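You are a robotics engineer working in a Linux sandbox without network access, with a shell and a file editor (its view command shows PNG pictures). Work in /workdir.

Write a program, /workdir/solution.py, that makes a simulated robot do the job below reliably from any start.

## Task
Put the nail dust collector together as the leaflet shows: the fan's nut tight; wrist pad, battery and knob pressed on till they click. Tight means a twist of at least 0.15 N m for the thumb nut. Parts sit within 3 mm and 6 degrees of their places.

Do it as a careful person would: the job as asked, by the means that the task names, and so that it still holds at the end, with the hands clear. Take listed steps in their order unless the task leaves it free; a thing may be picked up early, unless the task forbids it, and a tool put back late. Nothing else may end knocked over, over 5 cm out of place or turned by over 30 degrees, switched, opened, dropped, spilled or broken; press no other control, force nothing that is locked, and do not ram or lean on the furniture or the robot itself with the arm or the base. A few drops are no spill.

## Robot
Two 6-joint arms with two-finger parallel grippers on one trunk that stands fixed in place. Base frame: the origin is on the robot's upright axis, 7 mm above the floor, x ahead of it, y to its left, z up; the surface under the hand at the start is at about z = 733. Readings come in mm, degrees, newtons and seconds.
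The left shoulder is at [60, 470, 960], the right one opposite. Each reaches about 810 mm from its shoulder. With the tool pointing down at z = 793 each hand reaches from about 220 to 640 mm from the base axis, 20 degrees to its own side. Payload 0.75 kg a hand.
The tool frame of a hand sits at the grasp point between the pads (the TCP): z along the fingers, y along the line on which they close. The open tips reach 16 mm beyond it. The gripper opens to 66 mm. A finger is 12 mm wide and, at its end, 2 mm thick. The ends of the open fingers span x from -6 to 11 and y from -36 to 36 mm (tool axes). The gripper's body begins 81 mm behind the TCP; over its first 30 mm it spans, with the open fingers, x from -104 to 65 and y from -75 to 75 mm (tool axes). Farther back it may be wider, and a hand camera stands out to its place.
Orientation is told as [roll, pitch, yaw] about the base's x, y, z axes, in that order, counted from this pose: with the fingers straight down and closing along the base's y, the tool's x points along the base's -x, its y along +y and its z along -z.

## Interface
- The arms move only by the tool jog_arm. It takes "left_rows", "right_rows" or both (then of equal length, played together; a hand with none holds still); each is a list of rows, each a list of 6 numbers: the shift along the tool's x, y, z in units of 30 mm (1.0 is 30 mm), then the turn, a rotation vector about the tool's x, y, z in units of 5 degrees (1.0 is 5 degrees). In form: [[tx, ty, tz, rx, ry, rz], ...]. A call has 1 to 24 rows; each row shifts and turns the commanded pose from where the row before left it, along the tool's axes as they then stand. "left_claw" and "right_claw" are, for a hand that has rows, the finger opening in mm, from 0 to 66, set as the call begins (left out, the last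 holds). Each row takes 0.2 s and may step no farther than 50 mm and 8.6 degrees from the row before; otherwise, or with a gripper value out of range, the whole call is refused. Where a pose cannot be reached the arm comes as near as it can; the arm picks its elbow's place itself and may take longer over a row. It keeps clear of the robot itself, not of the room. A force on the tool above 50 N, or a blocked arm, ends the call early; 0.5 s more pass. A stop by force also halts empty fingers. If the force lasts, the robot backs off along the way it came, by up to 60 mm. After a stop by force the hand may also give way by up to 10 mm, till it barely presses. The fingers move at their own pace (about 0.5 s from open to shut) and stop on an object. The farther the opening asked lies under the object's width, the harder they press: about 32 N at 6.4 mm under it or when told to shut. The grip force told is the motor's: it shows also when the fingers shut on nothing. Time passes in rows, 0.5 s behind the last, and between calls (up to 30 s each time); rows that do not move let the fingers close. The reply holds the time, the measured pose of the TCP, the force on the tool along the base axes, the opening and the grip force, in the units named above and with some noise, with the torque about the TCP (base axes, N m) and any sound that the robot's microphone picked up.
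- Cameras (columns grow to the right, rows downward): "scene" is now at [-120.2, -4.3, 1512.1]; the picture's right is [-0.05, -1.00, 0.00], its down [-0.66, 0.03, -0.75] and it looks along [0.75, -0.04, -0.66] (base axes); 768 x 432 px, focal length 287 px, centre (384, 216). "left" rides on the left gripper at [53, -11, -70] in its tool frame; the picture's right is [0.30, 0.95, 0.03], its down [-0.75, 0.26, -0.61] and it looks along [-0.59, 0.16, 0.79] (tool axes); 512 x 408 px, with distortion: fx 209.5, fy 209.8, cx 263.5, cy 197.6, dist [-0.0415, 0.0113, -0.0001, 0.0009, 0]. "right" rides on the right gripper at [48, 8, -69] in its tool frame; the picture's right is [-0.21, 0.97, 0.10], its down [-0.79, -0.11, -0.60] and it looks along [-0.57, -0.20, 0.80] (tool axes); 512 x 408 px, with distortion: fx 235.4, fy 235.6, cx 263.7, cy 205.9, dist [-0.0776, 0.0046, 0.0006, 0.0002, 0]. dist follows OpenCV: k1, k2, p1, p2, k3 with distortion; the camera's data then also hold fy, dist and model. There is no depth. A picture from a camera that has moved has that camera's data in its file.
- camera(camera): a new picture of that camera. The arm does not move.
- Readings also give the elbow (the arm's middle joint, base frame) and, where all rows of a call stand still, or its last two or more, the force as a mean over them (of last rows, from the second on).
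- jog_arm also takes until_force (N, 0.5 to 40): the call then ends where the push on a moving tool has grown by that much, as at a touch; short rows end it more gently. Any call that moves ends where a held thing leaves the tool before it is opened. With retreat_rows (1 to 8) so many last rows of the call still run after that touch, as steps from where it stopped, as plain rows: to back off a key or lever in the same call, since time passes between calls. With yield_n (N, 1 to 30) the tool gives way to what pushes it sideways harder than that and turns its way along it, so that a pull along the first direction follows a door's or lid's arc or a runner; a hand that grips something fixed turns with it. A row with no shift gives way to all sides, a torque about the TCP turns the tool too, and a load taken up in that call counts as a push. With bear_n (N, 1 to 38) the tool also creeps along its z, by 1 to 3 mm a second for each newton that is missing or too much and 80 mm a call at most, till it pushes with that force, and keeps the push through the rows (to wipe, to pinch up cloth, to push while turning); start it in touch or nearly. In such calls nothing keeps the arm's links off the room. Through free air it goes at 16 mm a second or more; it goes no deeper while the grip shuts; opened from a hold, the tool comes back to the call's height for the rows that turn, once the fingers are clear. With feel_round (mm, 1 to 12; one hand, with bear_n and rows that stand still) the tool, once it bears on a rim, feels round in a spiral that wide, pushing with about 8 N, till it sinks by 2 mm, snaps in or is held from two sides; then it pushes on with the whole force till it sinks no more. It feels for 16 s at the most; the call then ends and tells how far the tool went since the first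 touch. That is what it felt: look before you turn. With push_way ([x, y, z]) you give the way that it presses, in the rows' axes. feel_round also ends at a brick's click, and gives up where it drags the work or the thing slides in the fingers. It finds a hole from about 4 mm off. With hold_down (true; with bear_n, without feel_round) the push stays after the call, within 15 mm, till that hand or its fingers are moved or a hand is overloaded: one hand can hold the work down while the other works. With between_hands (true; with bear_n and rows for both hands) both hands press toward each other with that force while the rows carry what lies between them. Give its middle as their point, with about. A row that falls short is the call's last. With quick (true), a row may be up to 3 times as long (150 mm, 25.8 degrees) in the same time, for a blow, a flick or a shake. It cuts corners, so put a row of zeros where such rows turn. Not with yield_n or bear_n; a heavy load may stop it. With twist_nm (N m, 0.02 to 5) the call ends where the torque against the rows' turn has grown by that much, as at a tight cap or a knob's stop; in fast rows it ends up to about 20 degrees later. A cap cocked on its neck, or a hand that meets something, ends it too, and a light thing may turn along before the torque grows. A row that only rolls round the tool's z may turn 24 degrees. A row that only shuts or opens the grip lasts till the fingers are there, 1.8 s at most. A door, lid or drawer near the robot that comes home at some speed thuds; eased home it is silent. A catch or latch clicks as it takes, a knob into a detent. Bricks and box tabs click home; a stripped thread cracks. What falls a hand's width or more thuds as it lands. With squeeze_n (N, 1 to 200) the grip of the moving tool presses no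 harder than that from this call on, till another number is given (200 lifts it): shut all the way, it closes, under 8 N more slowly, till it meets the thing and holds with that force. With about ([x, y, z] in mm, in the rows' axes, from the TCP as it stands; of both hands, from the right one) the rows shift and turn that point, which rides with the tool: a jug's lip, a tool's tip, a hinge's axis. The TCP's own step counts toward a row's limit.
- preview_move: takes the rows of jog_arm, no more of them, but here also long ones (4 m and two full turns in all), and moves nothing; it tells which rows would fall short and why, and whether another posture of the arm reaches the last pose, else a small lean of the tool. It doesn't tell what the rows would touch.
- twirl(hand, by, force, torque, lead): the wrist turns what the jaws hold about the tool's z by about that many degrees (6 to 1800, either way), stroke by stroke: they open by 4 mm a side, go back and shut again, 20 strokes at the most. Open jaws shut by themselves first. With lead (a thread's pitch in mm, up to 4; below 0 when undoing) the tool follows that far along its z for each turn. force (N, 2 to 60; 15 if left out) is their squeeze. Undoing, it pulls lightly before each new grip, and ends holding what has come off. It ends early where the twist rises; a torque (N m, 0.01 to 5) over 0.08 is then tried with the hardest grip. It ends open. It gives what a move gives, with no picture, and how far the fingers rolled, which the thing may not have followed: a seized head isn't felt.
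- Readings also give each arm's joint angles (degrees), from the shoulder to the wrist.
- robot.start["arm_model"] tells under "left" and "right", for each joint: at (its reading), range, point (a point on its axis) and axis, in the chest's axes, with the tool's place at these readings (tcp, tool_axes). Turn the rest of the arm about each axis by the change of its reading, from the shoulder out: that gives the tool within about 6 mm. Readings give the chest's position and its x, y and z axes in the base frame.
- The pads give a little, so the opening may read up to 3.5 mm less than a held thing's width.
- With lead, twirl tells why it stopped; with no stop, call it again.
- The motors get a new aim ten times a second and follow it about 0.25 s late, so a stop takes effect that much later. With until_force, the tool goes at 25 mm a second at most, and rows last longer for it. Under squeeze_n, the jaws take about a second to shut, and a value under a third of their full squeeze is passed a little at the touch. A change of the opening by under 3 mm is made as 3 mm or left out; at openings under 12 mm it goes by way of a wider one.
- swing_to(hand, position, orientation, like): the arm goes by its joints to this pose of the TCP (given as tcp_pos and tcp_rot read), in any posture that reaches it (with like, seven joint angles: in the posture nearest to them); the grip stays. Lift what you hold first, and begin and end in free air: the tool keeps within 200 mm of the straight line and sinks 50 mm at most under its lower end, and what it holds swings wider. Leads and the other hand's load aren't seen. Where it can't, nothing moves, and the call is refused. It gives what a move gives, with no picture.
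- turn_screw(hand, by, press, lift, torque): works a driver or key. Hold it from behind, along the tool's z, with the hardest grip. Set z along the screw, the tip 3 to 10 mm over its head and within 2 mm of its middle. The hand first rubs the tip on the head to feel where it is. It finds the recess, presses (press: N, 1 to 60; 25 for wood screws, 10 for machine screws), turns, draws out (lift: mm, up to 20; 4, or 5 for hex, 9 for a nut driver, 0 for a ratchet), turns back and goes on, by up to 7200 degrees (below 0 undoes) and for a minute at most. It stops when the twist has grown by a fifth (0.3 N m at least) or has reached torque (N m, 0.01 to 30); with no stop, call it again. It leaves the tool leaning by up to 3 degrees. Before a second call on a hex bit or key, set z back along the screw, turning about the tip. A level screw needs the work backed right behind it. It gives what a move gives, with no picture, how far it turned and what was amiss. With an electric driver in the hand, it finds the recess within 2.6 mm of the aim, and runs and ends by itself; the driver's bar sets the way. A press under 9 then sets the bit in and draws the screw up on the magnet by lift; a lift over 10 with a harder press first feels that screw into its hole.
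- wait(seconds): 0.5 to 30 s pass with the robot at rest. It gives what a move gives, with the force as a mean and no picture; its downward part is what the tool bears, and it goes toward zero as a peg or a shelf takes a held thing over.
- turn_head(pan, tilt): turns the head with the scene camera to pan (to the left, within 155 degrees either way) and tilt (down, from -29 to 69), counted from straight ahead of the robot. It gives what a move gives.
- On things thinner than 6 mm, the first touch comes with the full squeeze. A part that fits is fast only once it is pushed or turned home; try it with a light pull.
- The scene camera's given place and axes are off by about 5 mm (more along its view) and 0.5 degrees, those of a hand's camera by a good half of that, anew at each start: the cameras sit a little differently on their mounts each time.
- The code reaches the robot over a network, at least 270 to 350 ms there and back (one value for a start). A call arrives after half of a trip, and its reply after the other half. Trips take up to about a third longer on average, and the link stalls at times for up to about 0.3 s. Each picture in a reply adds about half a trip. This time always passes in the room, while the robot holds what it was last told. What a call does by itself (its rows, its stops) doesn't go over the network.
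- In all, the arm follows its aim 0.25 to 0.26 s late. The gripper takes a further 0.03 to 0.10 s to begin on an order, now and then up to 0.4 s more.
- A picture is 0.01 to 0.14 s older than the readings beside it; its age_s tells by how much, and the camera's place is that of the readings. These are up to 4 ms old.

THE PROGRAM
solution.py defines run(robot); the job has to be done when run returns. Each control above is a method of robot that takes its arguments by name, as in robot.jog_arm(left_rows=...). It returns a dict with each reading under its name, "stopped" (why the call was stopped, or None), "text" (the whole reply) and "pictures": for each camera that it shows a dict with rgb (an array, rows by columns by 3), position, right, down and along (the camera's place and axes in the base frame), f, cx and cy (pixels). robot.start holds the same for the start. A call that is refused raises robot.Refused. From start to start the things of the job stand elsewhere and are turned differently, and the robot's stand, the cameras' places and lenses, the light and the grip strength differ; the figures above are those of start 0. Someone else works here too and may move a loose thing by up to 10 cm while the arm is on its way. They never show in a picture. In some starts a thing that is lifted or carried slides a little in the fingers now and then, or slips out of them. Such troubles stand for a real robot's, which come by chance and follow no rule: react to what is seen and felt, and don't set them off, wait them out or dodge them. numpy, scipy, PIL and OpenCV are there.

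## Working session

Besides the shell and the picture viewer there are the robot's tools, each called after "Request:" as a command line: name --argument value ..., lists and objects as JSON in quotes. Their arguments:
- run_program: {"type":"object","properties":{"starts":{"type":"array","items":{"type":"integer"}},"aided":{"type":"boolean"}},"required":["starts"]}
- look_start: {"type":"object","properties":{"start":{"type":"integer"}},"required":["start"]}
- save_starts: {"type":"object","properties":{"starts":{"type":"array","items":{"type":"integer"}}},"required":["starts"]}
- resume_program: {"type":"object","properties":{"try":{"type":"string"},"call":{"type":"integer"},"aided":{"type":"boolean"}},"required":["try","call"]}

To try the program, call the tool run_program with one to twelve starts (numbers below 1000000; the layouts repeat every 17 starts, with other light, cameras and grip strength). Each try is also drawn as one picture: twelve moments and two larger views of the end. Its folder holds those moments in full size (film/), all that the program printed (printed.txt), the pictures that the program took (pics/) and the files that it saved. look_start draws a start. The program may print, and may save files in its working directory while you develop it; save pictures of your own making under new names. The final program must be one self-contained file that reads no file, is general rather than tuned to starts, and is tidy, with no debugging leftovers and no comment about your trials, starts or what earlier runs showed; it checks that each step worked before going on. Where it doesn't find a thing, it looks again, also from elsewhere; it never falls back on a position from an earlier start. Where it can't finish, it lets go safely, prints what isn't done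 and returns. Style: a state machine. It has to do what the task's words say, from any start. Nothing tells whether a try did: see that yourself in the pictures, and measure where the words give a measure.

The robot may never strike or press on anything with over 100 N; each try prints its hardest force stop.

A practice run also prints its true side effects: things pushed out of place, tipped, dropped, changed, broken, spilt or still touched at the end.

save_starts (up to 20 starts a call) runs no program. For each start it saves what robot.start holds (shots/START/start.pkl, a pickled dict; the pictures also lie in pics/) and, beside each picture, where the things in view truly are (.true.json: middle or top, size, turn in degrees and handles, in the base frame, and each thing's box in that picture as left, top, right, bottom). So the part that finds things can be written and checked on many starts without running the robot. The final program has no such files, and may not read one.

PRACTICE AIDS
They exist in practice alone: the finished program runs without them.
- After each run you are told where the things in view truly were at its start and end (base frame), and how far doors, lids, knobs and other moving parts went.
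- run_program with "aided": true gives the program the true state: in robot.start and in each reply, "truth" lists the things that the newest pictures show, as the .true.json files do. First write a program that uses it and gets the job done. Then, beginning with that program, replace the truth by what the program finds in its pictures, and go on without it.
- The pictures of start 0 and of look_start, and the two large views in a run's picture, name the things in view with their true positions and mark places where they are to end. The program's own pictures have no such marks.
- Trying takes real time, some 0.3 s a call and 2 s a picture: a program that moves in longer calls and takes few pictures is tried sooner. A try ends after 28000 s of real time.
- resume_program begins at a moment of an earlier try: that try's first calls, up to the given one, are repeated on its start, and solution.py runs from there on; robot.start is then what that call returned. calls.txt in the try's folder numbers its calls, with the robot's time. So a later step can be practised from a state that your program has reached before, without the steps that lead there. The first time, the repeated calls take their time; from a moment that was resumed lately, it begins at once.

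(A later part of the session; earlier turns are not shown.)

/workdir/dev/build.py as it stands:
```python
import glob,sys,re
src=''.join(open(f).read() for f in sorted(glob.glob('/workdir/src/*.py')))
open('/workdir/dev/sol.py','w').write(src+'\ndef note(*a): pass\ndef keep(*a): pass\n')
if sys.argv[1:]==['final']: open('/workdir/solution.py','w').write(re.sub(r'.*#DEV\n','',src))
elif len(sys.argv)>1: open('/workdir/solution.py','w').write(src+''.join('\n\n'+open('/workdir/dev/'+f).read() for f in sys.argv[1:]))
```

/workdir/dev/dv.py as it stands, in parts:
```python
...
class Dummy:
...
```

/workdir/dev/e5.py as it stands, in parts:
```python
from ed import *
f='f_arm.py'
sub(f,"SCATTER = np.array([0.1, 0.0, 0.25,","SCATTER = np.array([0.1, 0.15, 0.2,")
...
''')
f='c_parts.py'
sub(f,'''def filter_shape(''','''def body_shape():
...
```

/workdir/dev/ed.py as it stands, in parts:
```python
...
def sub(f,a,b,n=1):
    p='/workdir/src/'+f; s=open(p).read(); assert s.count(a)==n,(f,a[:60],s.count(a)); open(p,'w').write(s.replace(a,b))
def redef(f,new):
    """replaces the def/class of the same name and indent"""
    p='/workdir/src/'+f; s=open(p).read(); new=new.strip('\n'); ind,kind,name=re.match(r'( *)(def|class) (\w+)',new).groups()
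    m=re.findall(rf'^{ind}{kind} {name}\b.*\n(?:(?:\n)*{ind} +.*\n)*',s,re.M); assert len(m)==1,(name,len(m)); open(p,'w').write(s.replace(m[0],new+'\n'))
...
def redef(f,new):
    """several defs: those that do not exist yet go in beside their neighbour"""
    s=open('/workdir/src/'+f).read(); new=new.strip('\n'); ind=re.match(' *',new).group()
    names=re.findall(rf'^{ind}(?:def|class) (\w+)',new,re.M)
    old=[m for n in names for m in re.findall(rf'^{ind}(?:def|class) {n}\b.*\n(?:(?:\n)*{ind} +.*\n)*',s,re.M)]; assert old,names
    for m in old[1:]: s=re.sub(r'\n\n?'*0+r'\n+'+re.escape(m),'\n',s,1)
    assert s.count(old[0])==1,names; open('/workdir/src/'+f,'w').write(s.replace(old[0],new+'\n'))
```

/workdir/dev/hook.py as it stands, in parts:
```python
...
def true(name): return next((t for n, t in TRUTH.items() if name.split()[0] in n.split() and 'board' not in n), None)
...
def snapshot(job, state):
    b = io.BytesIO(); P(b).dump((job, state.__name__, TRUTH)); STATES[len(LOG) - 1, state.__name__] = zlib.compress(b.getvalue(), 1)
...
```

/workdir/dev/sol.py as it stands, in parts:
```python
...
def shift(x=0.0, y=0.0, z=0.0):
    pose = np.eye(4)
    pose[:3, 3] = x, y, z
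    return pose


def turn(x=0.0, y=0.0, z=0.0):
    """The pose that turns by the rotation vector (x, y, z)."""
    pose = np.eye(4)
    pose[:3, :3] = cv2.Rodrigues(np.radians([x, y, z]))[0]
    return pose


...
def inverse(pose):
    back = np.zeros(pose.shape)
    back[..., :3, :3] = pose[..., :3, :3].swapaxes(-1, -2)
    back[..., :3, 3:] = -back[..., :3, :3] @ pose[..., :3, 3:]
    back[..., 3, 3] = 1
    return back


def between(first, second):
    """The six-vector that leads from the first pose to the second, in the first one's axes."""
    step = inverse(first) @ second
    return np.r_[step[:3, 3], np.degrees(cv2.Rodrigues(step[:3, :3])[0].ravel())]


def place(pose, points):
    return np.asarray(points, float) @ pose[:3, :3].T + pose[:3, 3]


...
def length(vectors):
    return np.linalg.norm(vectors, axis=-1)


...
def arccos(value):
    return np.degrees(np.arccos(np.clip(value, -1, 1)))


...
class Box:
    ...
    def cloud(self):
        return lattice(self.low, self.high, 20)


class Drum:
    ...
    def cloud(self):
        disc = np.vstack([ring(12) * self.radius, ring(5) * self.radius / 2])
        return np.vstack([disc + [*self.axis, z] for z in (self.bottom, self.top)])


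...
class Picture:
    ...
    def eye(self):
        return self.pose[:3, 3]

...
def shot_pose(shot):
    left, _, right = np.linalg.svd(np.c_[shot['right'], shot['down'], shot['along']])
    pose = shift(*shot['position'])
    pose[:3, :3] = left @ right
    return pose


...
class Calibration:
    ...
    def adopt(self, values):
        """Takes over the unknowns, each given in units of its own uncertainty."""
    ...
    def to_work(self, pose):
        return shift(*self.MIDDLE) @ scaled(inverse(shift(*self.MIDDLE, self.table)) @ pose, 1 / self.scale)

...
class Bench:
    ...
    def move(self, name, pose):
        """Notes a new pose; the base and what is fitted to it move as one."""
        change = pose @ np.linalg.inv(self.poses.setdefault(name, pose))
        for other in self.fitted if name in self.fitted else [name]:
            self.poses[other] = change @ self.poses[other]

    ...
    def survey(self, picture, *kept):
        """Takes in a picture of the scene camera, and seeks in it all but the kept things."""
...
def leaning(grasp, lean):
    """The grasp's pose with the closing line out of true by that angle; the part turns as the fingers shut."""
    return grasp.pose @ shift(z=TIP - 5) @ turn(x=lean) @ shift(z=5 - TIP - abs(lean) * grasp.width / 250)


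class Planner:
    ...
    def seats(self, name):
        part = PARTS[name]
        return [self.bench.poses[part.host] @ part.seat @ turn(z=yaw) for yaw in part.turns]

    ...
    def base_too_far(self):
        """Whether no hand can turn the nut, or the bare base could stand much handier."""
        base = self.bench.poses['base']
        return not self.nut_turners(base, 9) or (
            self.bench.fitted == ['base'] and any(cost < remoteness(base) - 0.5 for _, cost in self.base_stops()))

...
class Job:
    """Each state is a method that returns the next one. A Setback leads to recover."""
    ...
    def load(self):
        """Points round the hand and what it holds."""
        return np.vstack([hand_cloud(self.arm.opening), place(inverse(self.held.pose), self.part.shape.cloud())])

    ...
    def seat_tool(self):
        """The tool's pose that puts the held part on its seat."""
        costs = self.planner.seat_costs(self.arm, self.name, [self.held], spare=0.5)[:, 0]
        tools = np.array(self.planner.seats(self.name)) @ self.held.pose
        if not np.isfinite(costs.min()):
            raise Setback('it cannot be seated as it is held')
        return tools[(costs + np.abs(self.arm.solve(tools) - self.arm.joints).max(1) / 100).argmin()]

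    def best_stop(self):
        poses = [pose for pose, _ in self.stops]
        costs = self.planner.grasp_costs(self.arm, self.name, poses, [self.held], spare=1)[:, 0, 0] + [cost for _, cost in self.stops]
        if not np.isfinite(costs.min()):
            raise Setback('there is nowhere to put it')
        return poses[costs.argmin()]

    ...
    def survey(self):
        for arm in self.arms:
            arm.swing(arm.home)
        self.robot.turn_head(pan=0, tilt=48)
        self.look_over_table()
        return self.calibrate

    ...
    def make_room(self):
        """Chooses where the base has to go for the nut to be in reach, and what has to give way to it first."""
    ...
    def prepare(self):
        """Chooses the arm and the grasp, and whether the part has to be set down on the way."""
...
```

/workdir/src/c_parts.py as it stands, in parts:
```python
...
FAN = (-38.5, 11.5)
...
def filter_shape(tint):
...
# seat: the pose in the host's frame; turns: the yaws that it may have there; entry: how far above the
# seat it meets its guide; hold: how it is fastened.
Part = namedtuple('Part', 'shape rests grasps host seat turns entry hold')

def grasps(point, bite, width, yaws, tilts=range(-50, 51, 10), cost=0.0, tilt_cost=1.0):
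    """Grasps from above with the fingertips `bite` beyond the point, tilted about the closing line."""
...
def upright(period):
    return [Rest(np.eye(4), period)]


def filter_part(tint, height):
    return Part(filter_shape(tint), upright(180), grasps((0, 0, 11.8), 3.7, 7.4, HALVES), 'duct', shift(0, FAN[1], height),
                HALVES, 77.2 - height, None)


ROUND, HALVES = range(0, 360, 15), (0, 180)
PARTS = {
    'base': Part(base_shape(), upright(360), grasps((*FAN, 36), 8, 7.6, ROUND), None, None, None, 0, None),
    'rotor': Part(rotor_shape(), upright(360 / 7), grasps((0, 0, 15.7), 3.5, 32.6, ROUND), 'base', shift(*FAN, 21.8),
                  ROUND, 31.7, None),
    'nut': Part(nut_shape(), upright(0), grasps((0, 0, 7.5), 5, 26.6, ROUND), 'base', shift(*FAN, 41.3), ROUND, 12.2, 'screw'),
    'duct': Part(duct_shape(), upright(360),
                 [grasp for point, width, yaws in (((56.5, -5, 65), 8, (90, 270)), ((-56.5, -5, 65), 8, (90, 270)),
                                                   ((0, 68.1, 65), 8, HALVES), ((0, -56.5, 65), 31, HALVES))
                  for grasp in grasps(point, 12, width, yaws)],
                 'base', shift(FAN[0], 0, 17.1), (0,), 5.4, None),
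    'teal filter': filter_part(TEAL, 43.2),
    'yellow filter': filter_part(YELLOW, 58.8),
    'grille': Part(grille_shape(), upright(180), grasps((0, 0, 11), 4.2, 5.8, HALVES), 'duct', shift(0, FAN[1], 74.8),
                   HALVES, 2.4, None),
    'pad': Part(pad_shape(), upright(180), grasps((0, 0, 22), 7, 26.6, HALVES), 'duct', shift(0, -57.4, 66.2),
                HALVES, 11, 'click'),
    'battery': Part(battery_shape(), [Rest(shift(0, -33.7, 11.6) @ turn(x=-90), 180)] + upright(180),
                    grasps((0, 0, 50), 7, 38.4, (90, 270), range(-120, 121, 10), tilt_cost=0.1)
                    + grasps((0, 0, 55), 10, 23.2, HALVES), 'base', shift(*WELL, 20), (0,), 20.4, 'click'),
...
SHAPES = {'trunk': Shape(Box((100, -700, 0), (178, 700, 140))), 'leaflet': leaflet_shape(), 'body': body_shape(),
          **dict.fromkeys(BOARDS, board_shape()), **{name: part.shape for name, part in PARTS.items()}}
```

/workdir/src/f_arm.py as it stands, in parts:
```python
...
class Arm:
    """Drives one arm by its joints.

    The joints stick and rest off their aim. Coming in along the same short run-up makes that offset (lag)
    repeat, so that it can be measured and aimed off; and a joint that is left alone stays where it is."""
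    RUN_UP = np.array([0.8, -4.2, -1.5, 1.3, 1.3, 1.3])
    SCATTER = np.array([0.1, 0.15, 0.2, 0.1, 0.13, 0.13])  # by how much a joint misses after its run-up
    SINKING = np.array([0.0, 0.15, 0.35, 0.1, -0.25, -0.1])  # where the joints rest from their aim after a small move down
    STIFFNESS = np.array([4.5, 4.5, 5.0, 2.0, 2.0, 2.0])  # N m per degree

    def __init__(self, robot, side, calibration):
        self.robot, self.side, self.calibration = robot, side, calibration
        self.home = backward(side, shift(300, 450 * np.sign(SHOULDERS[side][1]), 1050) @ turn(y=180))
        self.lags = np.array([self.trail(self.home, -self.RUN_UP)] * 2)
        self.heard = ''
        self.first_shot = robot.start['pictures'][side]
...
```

```bash
cd /workdir/dev; cat n.sh; W=150 ./n.sh 22 0 | grep -E "down|swung|dipped|RESULT|^[0-9]+ \(T|SETB|Error|line"
```

```text
#!/bin/bash
# n.sh run start from to [pattern]
awk -v a=${3:-0} -v b=${4:-99999} '$1+0>=a && $1+0<=b' /workdir/runs/$(printf %03d $1)_start$2/notes.txt | grep -E "${5:-.}" | sed -E 's/\[ +/[/g; s/ +/ /g; s/array//g; s/np.float64//g; s/\. /. /g' | sed -E "s/; the commanded.*//; s/'TRUE', /T/; s/-0\. /0 /g; s/0\. /0 /g" | cut -c1-${W:-190}
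6 down [-3.1 -2.8 -5.2] [-2.8 -2.7 1. -3.4 3.4 0.1] [-1.7 -3.2 3.5]
7 swung [-0.2 0.2 -13. ] [0.2 0.1 -7.5 -3.2 3. 0.3] [-4. -5.7 -0.2]
8 dipped [-0.4 0.2 -23.8] [0.2 -0.1 -17.8 -3.5 3.2 0.5] [-2.2 -1.1 1.1]
9 RESULT [0.1 -0.3 -23.4] [0.2 -0.1 -17.6 -3.3 3. -0.1] [-2.2 -1.1 1.1]
9 (T([-38.6, 11.4, 82.4]), -180.0, 5) ('TRUE', ([-38.5, -0.1, 55.3]), 0.0, 0)
12 (T([-38.5, -0.1, 55.3]), 0.0, 0)
18 down [4.4 -2.6 -3.8] [4.4 -2.4 1.7 -3.8 -2.3 0 ] [-3.2 -3.9 6.6]
19 swung [-0.6 0.3 -9.1] [-0.6 0.4 -5.7 -3.1 -0.6 0 ] [-2.6 -5.2 0.7]
20 dipped [-0.9 -0.8 -20.4] [-0.8 -0.6 -16.9 -3.7 -0.2 0.1] [-0.5 -0.9 2.1]
21 RESULT [-0.6 -0.4 -20.1] [-0.7 -0.4 -16.8 -3. -0.8 -0.1] [-0.5 -0.9 2.1]
21 (T([-38.3, 12.3, 83.4]), -179.0, 3) ('TRUE', ([-38.5, -0.1, 55.3]), 1.0, 0)
24 (T([-38.5, -0.1, 55.3]), 1.0, 0)
28 down [3.3 1.5 -6.3] [3.1 1.6 -2.3 2.4 -2.1 0.2] [-3.8 -6. 4.2]
29 swung [-1.9 -0.4 -9.7] [-1.6 -0.8 -7.6 1.5 -0.8 -0.3] [-2.1 0.3 1.4]
30 dipped [-2.4 -0.5 -20.1] [-2.1 -0.9 -18.9 1.1 -0.2 -0.4] [-1.7 -0.8 0.8]
31 RESULT [-2. -0.4 -22.4] [-1.3 -1.3 -18.7 -0.2 -4.2 -1. ] [-1.7 -0.8 0.8]
31 (T([-37.1, 13.1, 81.4]), -180.0, 4) ('TRUE', ([-37.3, 0.6, 56.3]), 0.0, 1)
34 (T([-38.5, -0.1, 55.3]), 1.0, 0)
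40 down [-2.4 1. -6.6] [-2.5 0.6 -0.9 2.6 3.7 0.3] [-5. -6.3 3.7]
41 swung [-1.2 -1.3 -11.4] [-1. -1.2 -7.2 1.3 3.2 -0.1] [-5.2 -1.6 1.2]
42 dipped [-2.7 -0.9 -23.5] [-2.3 -0.7 -19.2 1. 3.7 -0.3] [-3.1 -2.6 1.2]
43 RESULT [-3.3 -1.6 -23.3] [-2.4 -0.8 -19.1 0.6 4. -0.9] [-3.1 -2.6 1.2]
43 (T([-37.1, 13.1, 81.4]), -180.0, 4) ('TRUE', ([-38.3, 0.9, 57.3]), 0.0, 1)
47 (T([-37.5, -0.3, 55.3]), 1.0, 0)
53 down [-2.4 -2.1 -7.5] [-2.2 -1.9 -1.3 -3.4 3.5 0.1] [-2. -4.4 3.4]
54 swung [0.9 0.3 -14.8] [1.1 0.3 -9.5 -2.8 3.1 0.1] [-1.3 -3.1 2.2]
55 dipped [-1.1 -0.7 -28.6] [-0.7 -0.7 -22.1 -3.3 3.9 0.2] [-3.1 -4.3 1.2]
56 RESULT [-0.8 -0.8 -27.7] [-0.8 -0.4 -21.9 -2.2 4.2 -0.2] [-3.1 -4.3 1.2]
56 (T([-38.6, 11.4, 78.4]), -179.0, 5) ('TRUE', ([-37.5, -0.3, 55.3]), 1.0, 0)
59 (T([-37.5, -0.3, 55.3]), 1.0, 0)
66 down [1.7 -2.7 -5.3] [1.8 -2.3 0.3 -3.3 -2.9 0.2] [-2.7 -3.7 4.9]
67 swung [-1.4 -0.4 -7.6] [-1.4 -0.3 -4. -2.4 -1.6 0.1] [1.8 0.2 2.8]
68 dipped [-1.9 -0.3 -17.6] [-1.9 -0.2 -14.2 -2.6 -1.2 0.1] [2.7 0.5 1.8]
69 RESULT [-1.8 -0.3 -17.6] [-2.1 -0.5 -14. -3.8 -0.1 -0.3] [2.7 0.5 1.8]
69 (T([-36.6, 10.9, 85.4]), -179.0, 4) ('TRUE', ([-37.5, -0.3, 56.3]), 1.0, 1)
72 (T([-37.5, -0.3, 55.3]), 1.0, 0)
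77 down [2.4 0.9 -6.8] [1.8 1.3 -2.2 2.8 -2.3 0.5] [-3.8 -4.8 3.8]
78 swung [-4.5 -1.4 -9.1] [-4.6 -1.4 -7. 1.8 -0.6 0 ] [-3.5 -1. 1. ]
79 dipped [-6.2 -1.3 -18.8] [-6.2 -1.3 -17.6 1.5 0.1 0 ] [-1.2 -0.9 1.7]
80 RESULT [-6.3 -0.9 -20.5] [-5.8 -1.6 -17.4 0.7 -2.8 -0.7] [-1.2 -0.9 1.7]
80 (T([-32.7, 13.6, 82.4]), -180.0, 3) ('TRUE', ([-34.4, 0.4, 59.3]), 0.0, 3)
84 (T([-38.8, -0.4, 55.3]), 0.0, 0)
89 down [-3. 0.7 -7. ] [-3. 0.4 -1.1 2.7 3.8 0.2] [-4.1 -7.5 2.7]
90 swung [-1.4 -1.4 -10.7] [-1.3 -1.5 -6.4 1.5 3.3 0.1] [-3.3 -0.3 0.9]
91 dipped [-2.5 -1.2 -21.2] [-2.2 -1.1 -16.8 1.2 3.7 -0.1] [-1.6 -2.1 0.9]
92 RESULT [-3.1 -1.8 -21.1] [-2.3 -1.1 -16.7 1.1 3.8 -0.8] [-1.6 -2.1 0.9]
92 (T([-37.1, 12.7, 83.4]), -180.0, 4) ('TRUE', ([-37.5, 0.3, 56.3]), 0.0, 1)
95 (T([-38.5, 0.6, 55.3]), 0.0, 0)
101 down [-4.2 -1.6 -7.2] [-3.5 -2. -1.1 -3. 3.7 0.6] [-3. -3.4 2.9]
102 swung [-0.7 0.3 -13.4] [-0.2 0 -8.3 -2.1 3.4 0.5] [-3.1 -4.2 0.7]
103 dipped [-1. -0.4 -24.6] [-0.5 -0.6 -18.9 -2.3 3.9 0.4] [-1.2 -2.2 0.7]
104 RESULT [-1. -0.6 -25. ] [-0.9 -0.3 -18.7 -1.1 5.8 -0.3] [-1.2 -2.2 0.7]
104 (T([-38.4, 12. , 81.4]), -180.0, 6) ('TRUE', ([-38.5, 0.6, 55.3]), 0.0, 0)
108 (T([-38.8, -0.4, 55.3]), 0.0, 0)
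115 down [0.3 -0.7 -6.5] [0.4 -0.5 -3.1 -2.7 -0.9 0.1] [-2.8 -0.7 2.6]
116 swung [-1.6 0.4 -9.3] [-1.8 0.3 -8.1 -1.7 0.5 -0.2] [1.7 -1.4 2. ]
117 dipped [-0.9 -0.3 -20.3] [-1. -0.4 -19.3 -1.8 0.7 -0.1] [-3. -4.9 1.1]
118 RESULT [-0.7 -0.2 -20.6] [-1.1 -0.5 -19.2 -2.5 0.9 -0.4] [-3. -4.9 1.1]
118 (T([-38.4, 12. , 80.4]), -180.0, 3) ('TRUE', ([-38.5, 0.6, 55.3]), 0.0, 0)
121 (T([-38.8, -0.4, 55.3]), 0.0, 0)
127 down [3.1 1.8 -5.1] [2.5 2.3 -1. 2.8 -1.7 0.6] [-1.9 -3. 3.8]
128 swung [-2.8 -0.5 -7.7] [-2.9 -0.5 -5.9 1.7 -0.2 0.1] [-0.7 1.2 1.2]
129 dipped [-4.9 -0.6 -17.5] [-4.9 -0.6 -16.7 1.4 0.6 0 ] [-3.6 -2.9 0.9]
130 RESULT [-4.8 -0.1 -19.5] [-4.2 -0.8 -16.5 0.5 -2.8 -0.8] [-3.6 -2.9 0.9]
130 (T([-33.9, 12.9, 83.4]), -180.0, 3) ('TRUE', ([-36.3, 1. , 58.3]), 0.0, 3)
133 (T([-38.8, -0.4, 55.3]), 1.0, 0)
139 down [-2.2 0.6 -7.7] [-2.1 0.4 -1.6 2.9 3.8 0.1] [-3. -3.5 2.3]
140 swung [-0.4 -1. -12. ] [-0.2 -1. -7.5 1.8 3.1 -0.1] [-3.5 0.7 0.6]
141 dipped [-2.2 -0.4 -23.4] [-1.9 -0.4 -18.4 1.6 3.9 -0.1] [-3.3 -3.2 1.6]
142 RESULT [-2.7 -0.9 -23.2] [-2. -0.4 -18.3 1.3 4.1 -0.5] [-3.3 -3.2 1.6]
142 (T([-37.4, 11.8, 81.4]), -179.0, 5) ('TRUE', ([-38.5, 0.6, 56.3]), 0.0, 1)
146 (T([-38.8, -0.4, 55.3]), 1.0, 0)
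```

```bash
cd /workdir/dev; cat lay.py; sed -n 76,175p ../src/e_calibration.py; python - <<'E'
import json,glob
for s in range(17):
    T={}
    for f in glob.glob(f'/workdir/shots/{s}/pics/*.true.json'):
        d=json.load(open(f)); d=d if isinstance(d,list) else d['things']
        for t in d: T[t['name']]=t
    print(s,' '.join(f"{n.split()[-1][:4] if 'filter' not in n else n[:4]}({t['centre'][0]:.0f},{t['centre'][1]:.0f},{t['yaw']:.0f}{',t%d'%t['tilt'] if t['tilt'] else ''})" for n,t in T.items() if 'board' not in n and 'leaf' not in n))
E
```

```text
from vis0 import *
import json,sys
def things(s):
    out={}
    for f in sorted(glob.glob(f'/workdir/shots/{s}/pics/*.true.json')):
        t=json.load(open(f)); t=t.get('things',t) if isinstance(t,dict) else t
        for x in t: out[x['name']]=x
    return out
def top(T,k=.3):
    im=np.full((int(800*k),int(1340*k),3),255,np.uint8); f=lambda p:(int((670-p[1])*k),int((1000-p[0])*k))
    for s in (-1,1): cv2.circle(im,f((60,470*s)),int(585*k),(200,200,255),1)
    col=dict(base=(200,0,200),duct=(120,120,120),teal=(0,170,150),yellow=(220,180,0),grille=(60,60,60),nut=(255,120,0),knob=(0,0,0),rotor=(0,0,0),pad=(255,100,150),battery=(0,0,255))
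    for n,t in T.items():
        kk=key(n); c=np.array(t.get('centre',t.get('top'))); sz=np.array(t['size']); R=Rz(t.get('yaw',0))[:2,:2]
        if kk in('rotor','nut','knob'): cv2.circle(im,f(c),int(sz[0]/2*k),col[kk],1 if kk=='rotor' else -1); continue
        if kk=='battery': sz=[38,67]
        P=[f(c[:2]+R@[a*sz[0]/2,b*sz[1]/2]) for a,b in((-1,-1),(1,-1),(1,1),(-1,1))]
        cv2.polylines(im,[np.array(P)],True,col.get(kk,(170,200,170)),1)
        if kk=='base': cv2.circle(im,f(c[:2]+R@[-38.5,11.5]),3,col[kk],-1); cv2.circle(im,f(c[:2]+R@[65,34]),3,(0,0,255),1)
    return im
if __name__=='__main__':
    T=things(0); print([ (n,t) for n,t in T.items() if not key(n)])
    sheet([top(things(s)) for s in range(20)],4,'a.png')
def finger_shape(opening):
    shape = Shape()
    for side in (-1, 1):
        corners = (np.array([(-20.3, 5.3, -35), (-1.7, 0.1, TIP), (7.85, 0.1, TIP), (7.85, 2.9, TIP), (15, 19, -20)])
                   + (0, opening / 2, 0)) * (1, side, 1)
        for ends, count in zip(zip(corners, corners[1:]), (24, 6, 2, 20)):
            shape.line(*ends[::-side], count, DARK)
    return shape


Sighting = namedtuple('Sighting', 'side joints seen root stay')


class Calibration:
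    """Ties both arms to the work frame: the base frame, set down on the table and scaled to the parts' models.

    Each arm's stand, joint zeros and camera mount are fitted to what its camera sees of its own fingers and of
    the collector's base."""
    MIDDLE = (450.0, 0.0)
    ARM_SLACK = np.array([7, 7, 5, .5, .5, .9, .2, .5, .5, 2.5, 2.5, 2.5, 3, 3, 4, .3, .3, .3])

    def __init__(self, start):
        self.mounts = {side: inverse(read_pose(start[side + '_tcp_pos'], start[side + '_tcp_rot']))
                       @ shot_pose(start['pictures'][side]) for side in SHOULDERS}
        self.sightings, self.stays = [], []
        self.adopt(np.zeros(38))

    def adopt(self, values):
        """Takes over the unknowns, each given in units of its own uncertainty."""
        self.values = values
        self.table, self.scale = 735 + 12 * values[0], 1 + 0.03 * values[1]
        errors = dict(zip(SHOULDERS, values[2:38].reshape(2, 18) * self.ARM_SLACK))
        self.stand = {side: shift(*at) @ nudge(errors[side][:6]) @ shift(*-at) for side, at in SHOULDERS.items()}
        self.zeros = {side: errors[side][6:12] for side in SHOULDERS}
        self.mount = {side: self.mounts[side] @ nudge(errors[side][12:]) for side in SHOULDERS}
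        self.bases = [pose @ nudge(step * 20) for pose, step in zip(self.stays, values[38:].reshape(-1, 6))]

    def to_work(self, pose):
        return shift(*self.MIDDLE) @ scaled(inverse(shift(*self.MIDDLE, self.table)) @ pose, 1 / self.scale)

    def tool(self, side, joints):
        return self.to_work(self.stand[side] @ forward(side, joints + self.zeros[side]))

    def camera(self, side, tool):
        return tool @ scaled(self.mount[side], 1 / self.scale)

    def joints(self, side, tools):
        """The joint readings at which the tool is at these poses."""
        poses = shift(*self.MIDDLE, self.table) @ scaled(inverse(shift(*self.MIDDLE)) @ tools, self.scale)
        return backward(side, inverse(self.stand[side]) @ poses) - self.zeros[side]

    def misfit(self, values):
        self.adopt(values)
        parts = [values] + [(base[2, 3] / 0.5, base[2, 0] / 0.003, base[2, 1] / 0.003) for base in self.bases]
        for side, joints, seen, root, stay in self.sightings:
            expected = (inverse(self.mount[side]) if stay is None
                        else inverse(self.camera(side, self.tool(side, joints))) @ self.bases[stay])
            parts.append(root @ between(seen, expected))
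        return np.concatenate(parts)

    def solve(self):
        values = np.r_[self.values, np.zeros(38 + 6 * len(self.stays) - len(self.values))]
        for tolerance in (1e3, 10, 3, 3):
            misfit = self.misfit(values)
            jacobian = np.stack([self.misfit(values + step) - misfit for step in np.eye(len(values)) * 1e-3], 1) / 1e-3
            weighted = jacobian.T / (1 + (misfit / tolerance) ** 2)
            values = values - np.linalg.solve(weighted @ jacobian, weighted @ misfit)
        self.adopt(values)

    def note(self, side, joints, picture, found, stay):
        spread = 0.5 * np.linalg.inv(found.information + 1e-4 * np.eye(6)) + np.diag([0.3] * 3 + [0.15] * 3) ** 2
        root = np.linalg.cholesky(np.linalg.inv(spread)).T
        self.sightings.append(Sighting(side, joints, inverse(picture.pose) @ found.pose, root, stay))

    def add_fingers(self, side, shot, opening):
        picture = Picture(shot, self.mount[side])
        found = fit(finger_shape(opening), np.eye(4), [picture], (3, 3, 4, .6, .6, .6), (20, 14, 10, 7, 4, 3, 2),
                    pivot=picture.pose)
        if found.share > 0.5:
            found = fit(finger_shape(opening), found.pose, [picture], (2, 2, 2, 1, 1, 1), (2,))
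            self.note(side, None, picture, found, None)
        return found

    def add_base(self, side, joints, picture, found):
        """A base that is not where the earlier sightings put it has been moved, and gets a pose of its own."""
        known = sum(sighting.side == side and sighting.stay is not None for sighting in self.sightings)
        if not self.stays or length(between(self.bases[-1], found.pose)[:2]) > (45, 20, 10, 6)[min(known, 3)]:
            self.stays.append(found.pose)
        self.note(side, joints, picture, found, len(self.stays) - 1)
        self.solve()

    def picture(self, side, joints, shot, opening):
        tool = self.tool(side, joints)
        picture = Picture(shot, self.camera(side, tool))
        for hull in finger_hulls(opening):
            picture.cover(place(tool, hull / self.scale))
        return picture
0 base(526,29,-168) roto(584,183,-47) duct(508,364,47) teal(477,-335,8) yell(435,-205,104) gril(615,-144,116) nut(403,164,-66) pad(627,-289,-76) pack(389,451,-170,t90) knob(690,-240,-60)
1 base(479,-39,-87) roto(563,155,128) duct(584,414,15,t3) teal(333,-243,163,t5) yell(402,-399,-147) gril(538,-219,148) nut(300,8,-158) pad(641,-392,-96) pack(378,266,81,t91) knob(679,-263,56)
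2 base(494,-124,-80) roto(542,151,-104) duct(560,300,168) teal(328,-319,180) yell(549,-323,-150) gril(425,-482,6) nut(420,68,48) pad(569,-471,90) pack(417,277,-174,t90) knob(679,-365,106)
3 base(443,-115,3) roto(472,108,43) duct(520,298,-117) teal(411,-445,9) yell(517,-273,98) gril(407,-315,-174) nut(318,83,-83) pad(569,-411,100) pack(351,178,-177,t91) knob(512,-436,179)
4 base(421,33,107) roto(640,-331,-89) duct(485,457,-76) teal(390,-204,-109,t4) yell(437,262,101) gril(627,-80,86,t3) nut(363,153,-176) pad(710,-266,-12,t91) pack(490,-272,-30,t91) knob(633,258,179)
5 base(350,-159,15) roto(562,35,172) duct(618,172,-30,t3) teal(354,-504,89) yell(312,-349,150) gril(533,-366,-40) nut(345,93,-116) pad(521,-521,-95) pack(388,291,73,t91) knob(606,-573,-180)
6 base(449,-117,-86) roto(574,60,-68) duct(599,241,-68) teal(292,-309,78,t5) yell(355,-436,85) gril(527,-355,2) nut(287,-28,42) pad(497,-489,79) pack(412,303,-26,t91) knob(623,-409,-129)
7 base(368,-100,108) roto(578,143,144) duct(488,333,140) teal(381,-331,-166) yell(425,-468,-77) gril(546,-219,-69,t5) nut(378,127,135) pad(550,-299,161) pack(341,181,-32,t91) knob(667,-406,-105)
8 base(458,-79,-163) roto(546,130,-13) duct(641,305,-51,t3) teal(418,-465,-166) yell(392,-347,111) gril(561,-332,-5) nut(337,128,-88) pad(617,-205,14) pack(458,321,-155,t98) knob(695,-477,166)
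9 base(370,97,-118) roto(439,290,-79) duct(501,506,54,t4) teal(342,-139,87) yell(356,-309,-39) gril(474,-150,-177) nut(463,-304,118) pad(557,-283,70) pack(275,398,-30,t91) knob(262,329,156)
10 base(500,-65,86) roto(572,149,71) duct(561,340,131) teal(468,-423,8) yell(387,-298,102) gril(569,-249,10) nut(475,138,-101) pad(677,-404,-68) pack(400,267,-83,t91) knob(593,-421,-51)
11 base(438,-78,-174) roto(592,137,-125) duct(630,324,-26) teal(468,-247,-16) yell(425,-400,92) gril(658,-201,110,t3) nut(373,52,108) pad(560,-413,-6,t1) pack(406,237,-126,t91) knob(710,-404,18)
12 base(546,-40,-85) roto(639,132,35) duct(642,370,-41) teal(367,-254,66) yell(411,-455,-175) gril(569,-263,-21) nut(378,-19,-64) pad(588,-436,-104) pack(505,327,91,t91) knob(731,-353,-31)
13 base(416,-9,179) roto(539,185,82) duct(462,372,-76) teal(387,-208,84) yell(401,-375,89) gril(529,-226,96) nut(267,64,-80) pad(520,-387,-139,t2) pack(309,349,123,t91) knob(607,-313,115,t21)
14 base(457,-75,-79) roto(522,126,-4) duct(481,379,25,t3) teal(357,-456,-86) yell(506,-281,174) gril(342,-308,107) nut(309,56,-80) pad(526,-458,92) pack(405,207,-177,t91) knob(483,-465,173)
15 base(458,-110,-177) roto(457,124,-11) duct(498,362,75,t4) teal(480,-308,-173) yell(375,-499,-20) gril(297,-367,-93) nut(374,65,-171) pad(542,-441,97) pack(327,288,33,t91) knob(464,-503,-168)
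16 base(420,-72,175) roto(573,52,19) duct(610,270,-59,t3) teal(341,-312,-162) yell(488,-329,81) gril(344,-465,163) nut(442,-438,-119) pad(517,-460,90) pack(391,185,0,t91) knob(369,54,-31)
```

```bash
cd /workdir/dev; cat > p.py <<'E'
from ed import *
sub('f_arm.py','[0.0, 0.15, 0.35, 0.1, -0.25, -0.1]','[0.0, 0.25, 0.55, 0.1, -0.25, -0.1]')
sub('c_parts.py','''# seat it meets its guide; hold: how it is fastened.
Part = namedtuple('Part', 'shape rests grasps host seat turns entry hold')''','''# seat it meets its guide; hold: how it is fastened; foot: the half sides of the rectangle that goes into a close
# guide, below zero for one that goes over it.
Part = namedtuple('Part', 'shape rests grasps host seat turns entry hold foot', defaults=(None, None))''')
redef('c_parts.py','''
def filter_part(tint, height):
    by_frame = [grasp for x, y in itertools.product((-50, 50), (-22, 22)) for grasp in grasps((x, y, 11.8), 3.7, 4, CROSSWISE, cost=2)]
    return Part(filter_shape(tint), upright(180), grasps((0, 0, 11.8), 3.7, 7.4, HALVES) + by_frame, 'duct', shift(0, FAN[1], height),
                HALVES, 77.2 - height, foot=(52, 52))
''')
sub('c_parts.py','ROUND, HALVES = range(0, 360, 15), (0, 180)','ROUND, HALVES, CROSSWISE = range(0, 360, 15), (0, 180), (90, 270)')
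sub('c_parts.py','8, (90, 270))','8, CROSSWISE)',2)
sub('c_parts.py','38.4, (90, 270)','38.4, CROSSWISE')
sub('c_parts.py','''grasps((0, 0, 11), 4.2, 5.8, HALVES), 'duct', shift(0, FAN[1], 74.8),
                   HALVES, 2.4, None),''','''grasps((0, 0, 11), 4.2, 5.8, HALVES) + grasps((0, 0, 11), 4.2, 34, CROSSWISE, cost=2),
                   'duct', shift(0, FAN[1], 74.8), HALVES, 2.4, foot=(52, 52)),''')
sub('c_parts.py',"HALVES, 11, 'click')","HALVES, 11, 'click', (30, 4.3))")
sub('c_parts.py',"(0,), 5.4, None)","(0,), 5.4, foot=(-56, -66))")
sub('c_parts.py',"ROUND, 31.7, None)","ROUND, 31.7)")
sub('c_parts.py',"None, None, None, 0, None)","None, None, None, 0)")
E
python p.py; python build.py; cat > reach.py <<'E'
from dv import *
import json,sys,time
KEY={'base':'base','rotor':'rotor','duct':'duct','teal':'teal filter','yellow':'yellow filter','grille':'grille','nut':'nut','pad':'pad','battery':'battery','knob':'knob'}
def things(s):
    out={}
    for f in sorted(glob.glob(f'/workdir/shots/{s}/pics/*.true.json')):
        t=json.load(open(f)); t=t.get('things',t) if isinstance(t,dict) else t
        for x in t:
            for k in KEY:
                if k in x['name'].split() and 'board' not in x['name']: out[KEY[k]]=x
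    return out
def setup(s):
    r=Dummy(); r.start=pickle.load(open(f'/workdir/shots/{s}/start.pkl','rb')); job=Job(r); T=things(s); c=job.calibration
    v=np.zeros(38); v[0]=(T['base']['foot_top_z'][0]-735)/12; v[1]=(T['base']['size'][0]/208-1)/.03; c.adopt(v)
    shot=r.start['pictures']['scene']; job.bench.survey(Picture(shot,c.to_work(shot_pose(shot))))
    for n,t in T.items():
        rest=PARTS[n].rests[1 if n=='pad' and t['tilt']>45 and len(PARTS[n].rests)>1 else 0].pose
        cl=place(rest,SHAPES[n].cloud()); mid=(cl.max(0)+cl.min(0))/2
        job.bench.poses[n]=c.to_work(shift(*t['centre']))@turn(z=t['yaw'])@shift(*-mid)@rest
    job.bench.fitted.append('base')
    for a in job.arms: a.joints=a.aim=a.home
    return job
def play(job):
    out=[]; b=job.bench
    for _ in range(20):
        if not job.to_do: break
        job.stops=None; job.name=job.to_do[0]
        try:
            if 'nut' in job.to_do and job.planner.base_too_far(): job.make_room()
            job.prepare(); p=job.plan; job.arm,job.held=p.arm,p.grasp; n=job.name
            t0=arccos(-(b.poses[n]@leaning(p.grasp,p.lean))[2,2])
            pose=job.best_stop() if job.stops else job.seat_tool()@inverse(p.grasp.pose)
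            out.append(f"{n[:4]}{'*' if job.stops else ''}:{p.arm.side[0]}{p.cost:.0f}"+(f"/{t0:.0f}>{arccos(-(pose@p.grasp.pose)[2,2]):.0f}" if t0>25 or n=='battery' else '')+(f"L{p.lean}" if abs(p.lean)>7 else '')+(f"w{p.grasp.width}" if p.grasp.width in(4,34) else ''))
            b.move(n,pose)
            if not job.stops:
                b.fitted.append(n); job.to_do.remove(n)
        except Setback as e:
            out.append(f'{job.name}:FAIL'); n=job.to_do.pop(0); b.move(n,job.planner.seats(n)[0]); b.fitted.append(n)
    return ' '.join(out)
if __name__=='__main__':
    for s in map(int,sys.argv[1:]):
        job=setup(s); r=play(job); print(s,between(np.eye(4),job.bench.poses['base'])[[0,1,5]].round(),r,flush=True)
E
export OMP_NUM_THREADS=1; (python reach.py 0 1 2 3 4 5 6 7 8 > o1 2>&1 & python reach.py 9 10 11 12 13 14 15 16 > o2 2>&1; wait); cat o1 o2
```

```text
0 [ 351.  -34. -176.] base*:l8/30>30 roto:l2 nut:l2 duct:l1 teal:r2 yell:r2 gril:r5/30>30w34 pad:r5 batt*:l10/40>50 batt:l2/10>10 knob*:r13/40>40 knob:r2
1 [368. -21. -75.] nut*:l2 base*:l8 roto:l2 nut:l2 duct:l1 teal:r2 yell:r2 gril:r2 pad:r4 battery:FAIL knob:r4/30>30
2 [ 493. -122.  -80.] base:FAIL base:FAIL duct*:l12 duct:l3/30>30 teal:r2 yell:r2 gril:r2 pad:r3 batt*:l11/30>60 batt:r1/10>10 knob:r3
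3 [359. -63.  -1.] base*:r2 roto:l2 nut:l2 duct:l2 teal:r1 yell:r1 gril:r1 pad:r3 batt*:l12/40>50 batt:l3/20>20 knob:r2
4 [346.  10.  99.] base*:r4 roto:r2 nut:l2 duct:l1 teal:r2 yell:l2 gril:r11/42>40L-14w34 pad:r7/41>40 batt*:r11/20>70 batt:r2/10>10 knob:l3
5 [ 347. -164.   15.] roto:l5/40>40 nut:r3 duct:FAIL teal:r2 yell:r1 gril:r1 pad:r3 batt*:l18/33>60L14 batt:r2/10>10 knob:r2
6 [ 449. -122.  -86.] roto:l4/40>40 nut:r2 duct:l2/30>30 teal:r2 yell:r2 gril:r2 pad:r3 batt*:l10/40>50 batt:r2/0>0 knob:r2
7 [ 365. -103.  108.] roto:l4/30>30 nut:l4/40>40 duct:l4/40>40 teal:r1 yell:r1 gril:r2 pad:r3 batt*:l10/40>50 batt:l2/10>10 knob:r3
8 [ 440. -127. -168.] base*:r8 rotor:FAIL nut:r4/30>30 duct:l6/41>40 teal:r2 yell:r2 gril:r2 pad:r6 batt*:l11/30>60 batt:r1/10>10 knob:r3/30>30
9 [ 371.   96. -118.] roto:l1 nut:r4/40>40 duct:l1 teal:r4/40>40 yell:r3/30>30 gril:r4/30>30 pad:r5/40>40 batt*:l11/40>50 batt:l1/0>0 knob:l2
10 [501. -66.  86.] roto*:l10 roto:r2 nut*:l10 nut:r2 duct:l5/40>40 teal:r2 yell:r2 gril:r2 pad:r8L14 batt*:l11/30>60 batt:l2/20>20 knob*:r12 knob:l4/30>30
11 [ 438.  -80. -174.] roto:l5/40>40 nut:r3 duct:l8/33>30L14 teal:r2 yell:r2 gril:r5/30>30w34 pad:r4 batt*:l10/20>70 batt:r1/0>0 knob:r3/30>30
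12 [546. -40. -85.] base:FAIL base:FAIL duct:l3/30>30 teal*:r16/30>30 teal:l6/50>50 yell*:r16/30>30 yell:l5/50>50 gril:r7/40>40w34 pad:r4/30>30 battery:FAIL knob:r5/40>40
13 [381. -37. 175.] nut*:l2 base*:r8 roto:l2 nut:l2 duct:l1 teal:r2 yell:r2 gril:r2 pad:r4 battery:FAIL knob:r2
14 [ 357. -100.  -69.] base*:r4 roto:l2 nut:l2 duct:l1 teal:r2 yell:r1 gril:r2 pad:r3 batt*:l11/30>60 batt:r2/10>10 knob:r2
15 [ 369.  -53. -173.] base*:r4 roto:l3 nut:l3 duct:l2 teal:r2 yell:r1 gril:r2 pad:r3 batt*:l16/42>50L14 batt:r2/10>10 knob:r2
16 [419. -74. 175.] roto:l5/40>40 nut:r2 duct:l3/30>30 teal:r2 yell:r2 gril:r2 pad:r3 batt*:l10/40>50 batt:r2/10>10 knob:l2
```

Request:
save_starts --starts '[1704,3404,5104,1713,3413,1708,3408,1711,1707,3400,1701,1709,1716,900001,900002,900003,512345,512346,77777,88888]'

```text
shots/1704: start.pkl, pics/000_scene.true.json, pics/000_right.true.json, pics/000_left.true.json
shots/3404: start.pkl, pics/000_scene.true.json, pics/000_right.true.json, pics/000_left.true.json
shots/5104: start.pkl, pics/000_scene.true.json, pics/000_right.true.json, pics/000_left.true.json
shots/1713: start.pkl, pics/000_scene.true.json, pics/000_right.true.json, pics/000_left.true.json
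shots/3413: start.pkl, pics/000_scene.true.json, pics/000_right.true.json, pics/000_left.true.json
shots/1708: start.pkl, pics/000_scene.true.json, pics/000_right.true.json, pics/000_left.true.json
shots/3408: start.pkl, pics/000_scene.true.json, pics/000_right.true.json, pics/000_left.true.json
shots/1711: start.pkl, pics/000_scene.true.json, pics/000_right.true.json, pics/000_left.true.json
shots/1707: start.pkl, pics/000_scene.true.json, pics/000_right.true.json, pics/000_left.true.json
shots/3400: start.pkl, pics/000_scene.true.json, pics/000_right.true.json, pics/000_left.true.json
shots/1701: start.pkl, pics/000_scene.true.json, pics/000_right.true.json, pics/000_left.true.json
shots/1709: start.pkl, pics/000_scene.true.json, pics/000_right.true.json, pics/000_left.true.json
shots/1716: start.pkl, pics/000_scene.true.json, pics/000_right.true.json, pics/000_left.true.json
shots/900001: start.pkl, pics/000_scene.true.json, pics/000_right.true.json, pics/000_left.true.json
shots/900002: start.pkl, pics/000_scene.true.json, pics/000_right.true.json, pics/000_left.true.json
shots/900003: start.pkl, pics/000_scene.true.json, pics/000_right.true.json, pics/000_left.true.json
shots/512345: start.pkl, pics/000_scene.true.json, pics/000_right.true.json, pics/000_left.true.json
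shots/512346: start.pkl, pics/000_scene.true.json, pics/000_right.true.json, pics/000_left.true.json
shots/77777: start.pkl, pics/000_scene.true.json, pics/000_right.true.json, pics/000_left.true.json
shots/88888: start.pkl, pics/000_scene.true.json, pics/000_right.true.json, pics/000_left.true.json
```

```bash
cd /workdir/dev; cat > q1.py <<'E'
from reach import *
for s in [1704, 3404, 5104, 1713, 3413, 1708, 3408, 1711, 1707, 3400, 1701, 1709, 1716, 900001, 900002, 900003, 512345, 512346, 77777, 88888]:
    A,B=things(s%17),things(s); o=[]
    for n in A:
        if n not in B: o.append(n+'?'); continue
        d=length(np.subtract(A[n]['centre'],B[n]['centre'])[:2]); y=(A[n]['yaw']-B[n]['yaw']+180)%360-180
        if d>12 or abs(y)>6 or abs(A[n]['tilt']-B[n]['tilt'])>3: o.append(f"{n}:{d:.0f},{y:.0f},t{B[n]['tilt']}")
    print(s,s%17,B['base']['size'][0],o)
E
python q1.py
```

```text
1704 4 206.0 []
3404 4 206.0 []
5104 4 206.0 []
1713 13 213.0 []Traceback (most recent call last):
  File "/workdir/dev/q1.py", line 6, in <module>
    d=length(np.subtract(A[n]['centre'],B[n]['centre'])[:2]); y=(A[n]['yaw']-B[n]['yaw']+180)%360-180
                                                                             ~~~~^^^^^^^
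KeyError: 'yaw'
```

```bash
cd /workdir/dev; sed -i "s/A\[n\]\['yaw'\]/A[n].get('yaw',0)/; s/B\[n\]\['yaw'\]/B[n].get('yaw',0)/; s/A\[n\]\['tilt'\]/A[n].get('tilt',0)/; s/B\[n\]\['tilt'\]/B[n].get('tilt',0)/g" q1.py; python q1.py; python -c "
from reach import *
print([t for t in things(3413).values() if 'yaw' not in t])"
```

```text
1704 4 206.0 []
3404 4 206.0 []
5104 4 206.0 []
1713 13 213.0 []
3413 13 213.0 ['teal filter:738,84,t0']
1708 8 204.0 []
3408 8 204.0 []
1711 11 204.0 []
1707 7 201.0 []
3400 0 207.0 []
1701 1 207.0 []
1709 9 210.0 []
1716 16 203.0 []
900001 4 206.0 []
900002 5 202.0 []
900003 6 200.0 []
512345 16 203.0 []
512346 0 207.0 []
77777 2 211.0 []
88888 12 208.0 []
[{'name': 'teal towel', 'centre': [721.0, 450.0, 770.0], 'corners': [[693.0, 576.0, 743.0], [701.0, 372.0, 748.0], [828.0, 369.0, 743.0], [708.0, 573.0, 743.0]], 'top_z': 838.0, 'own_corners': [[693.0, 576.0, 743.0], [735.0, 438.0, 743.0], [828.0, 369.0, 743.0], [695.0, 511.0, 807.0]], 'lies_open': 0.17, 'box': [234, 173, 287, 198]}]
```

```bash
cd /workdir/dev; cat > t_survey.py <<'E'
def run(robot):
    job=Job(robot); job.survey(); snapshot(job, job.calibrate)
E
python build.py t_survey.py hook.py
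```

```text
(no output)
```

```bash
cd /workdir/runs; ls | tr '\n' ' '; du -sh .; df -h . | tail -1
```

```text
002_start0 003_start7 004_start10 004_start13 004_start3 005_start0 006_start0 007_start0 008_start0 009_start21 009_start22 009_start26 009_start29 009_start33 009_start35 010_start3 011_start3 011_start7 012_start3 013_start3 014_start3 014_start7 015_start3 015_start7 016_start10 016_start3 016_start7 017_start10 017_start3 017_start7 018_start0 018_start3 018_start7 019_start0 019_start3 020_start3 021_start3 022_start0 1.6G	.
/dev/vda        252G  3.7G   78G   5% /
```

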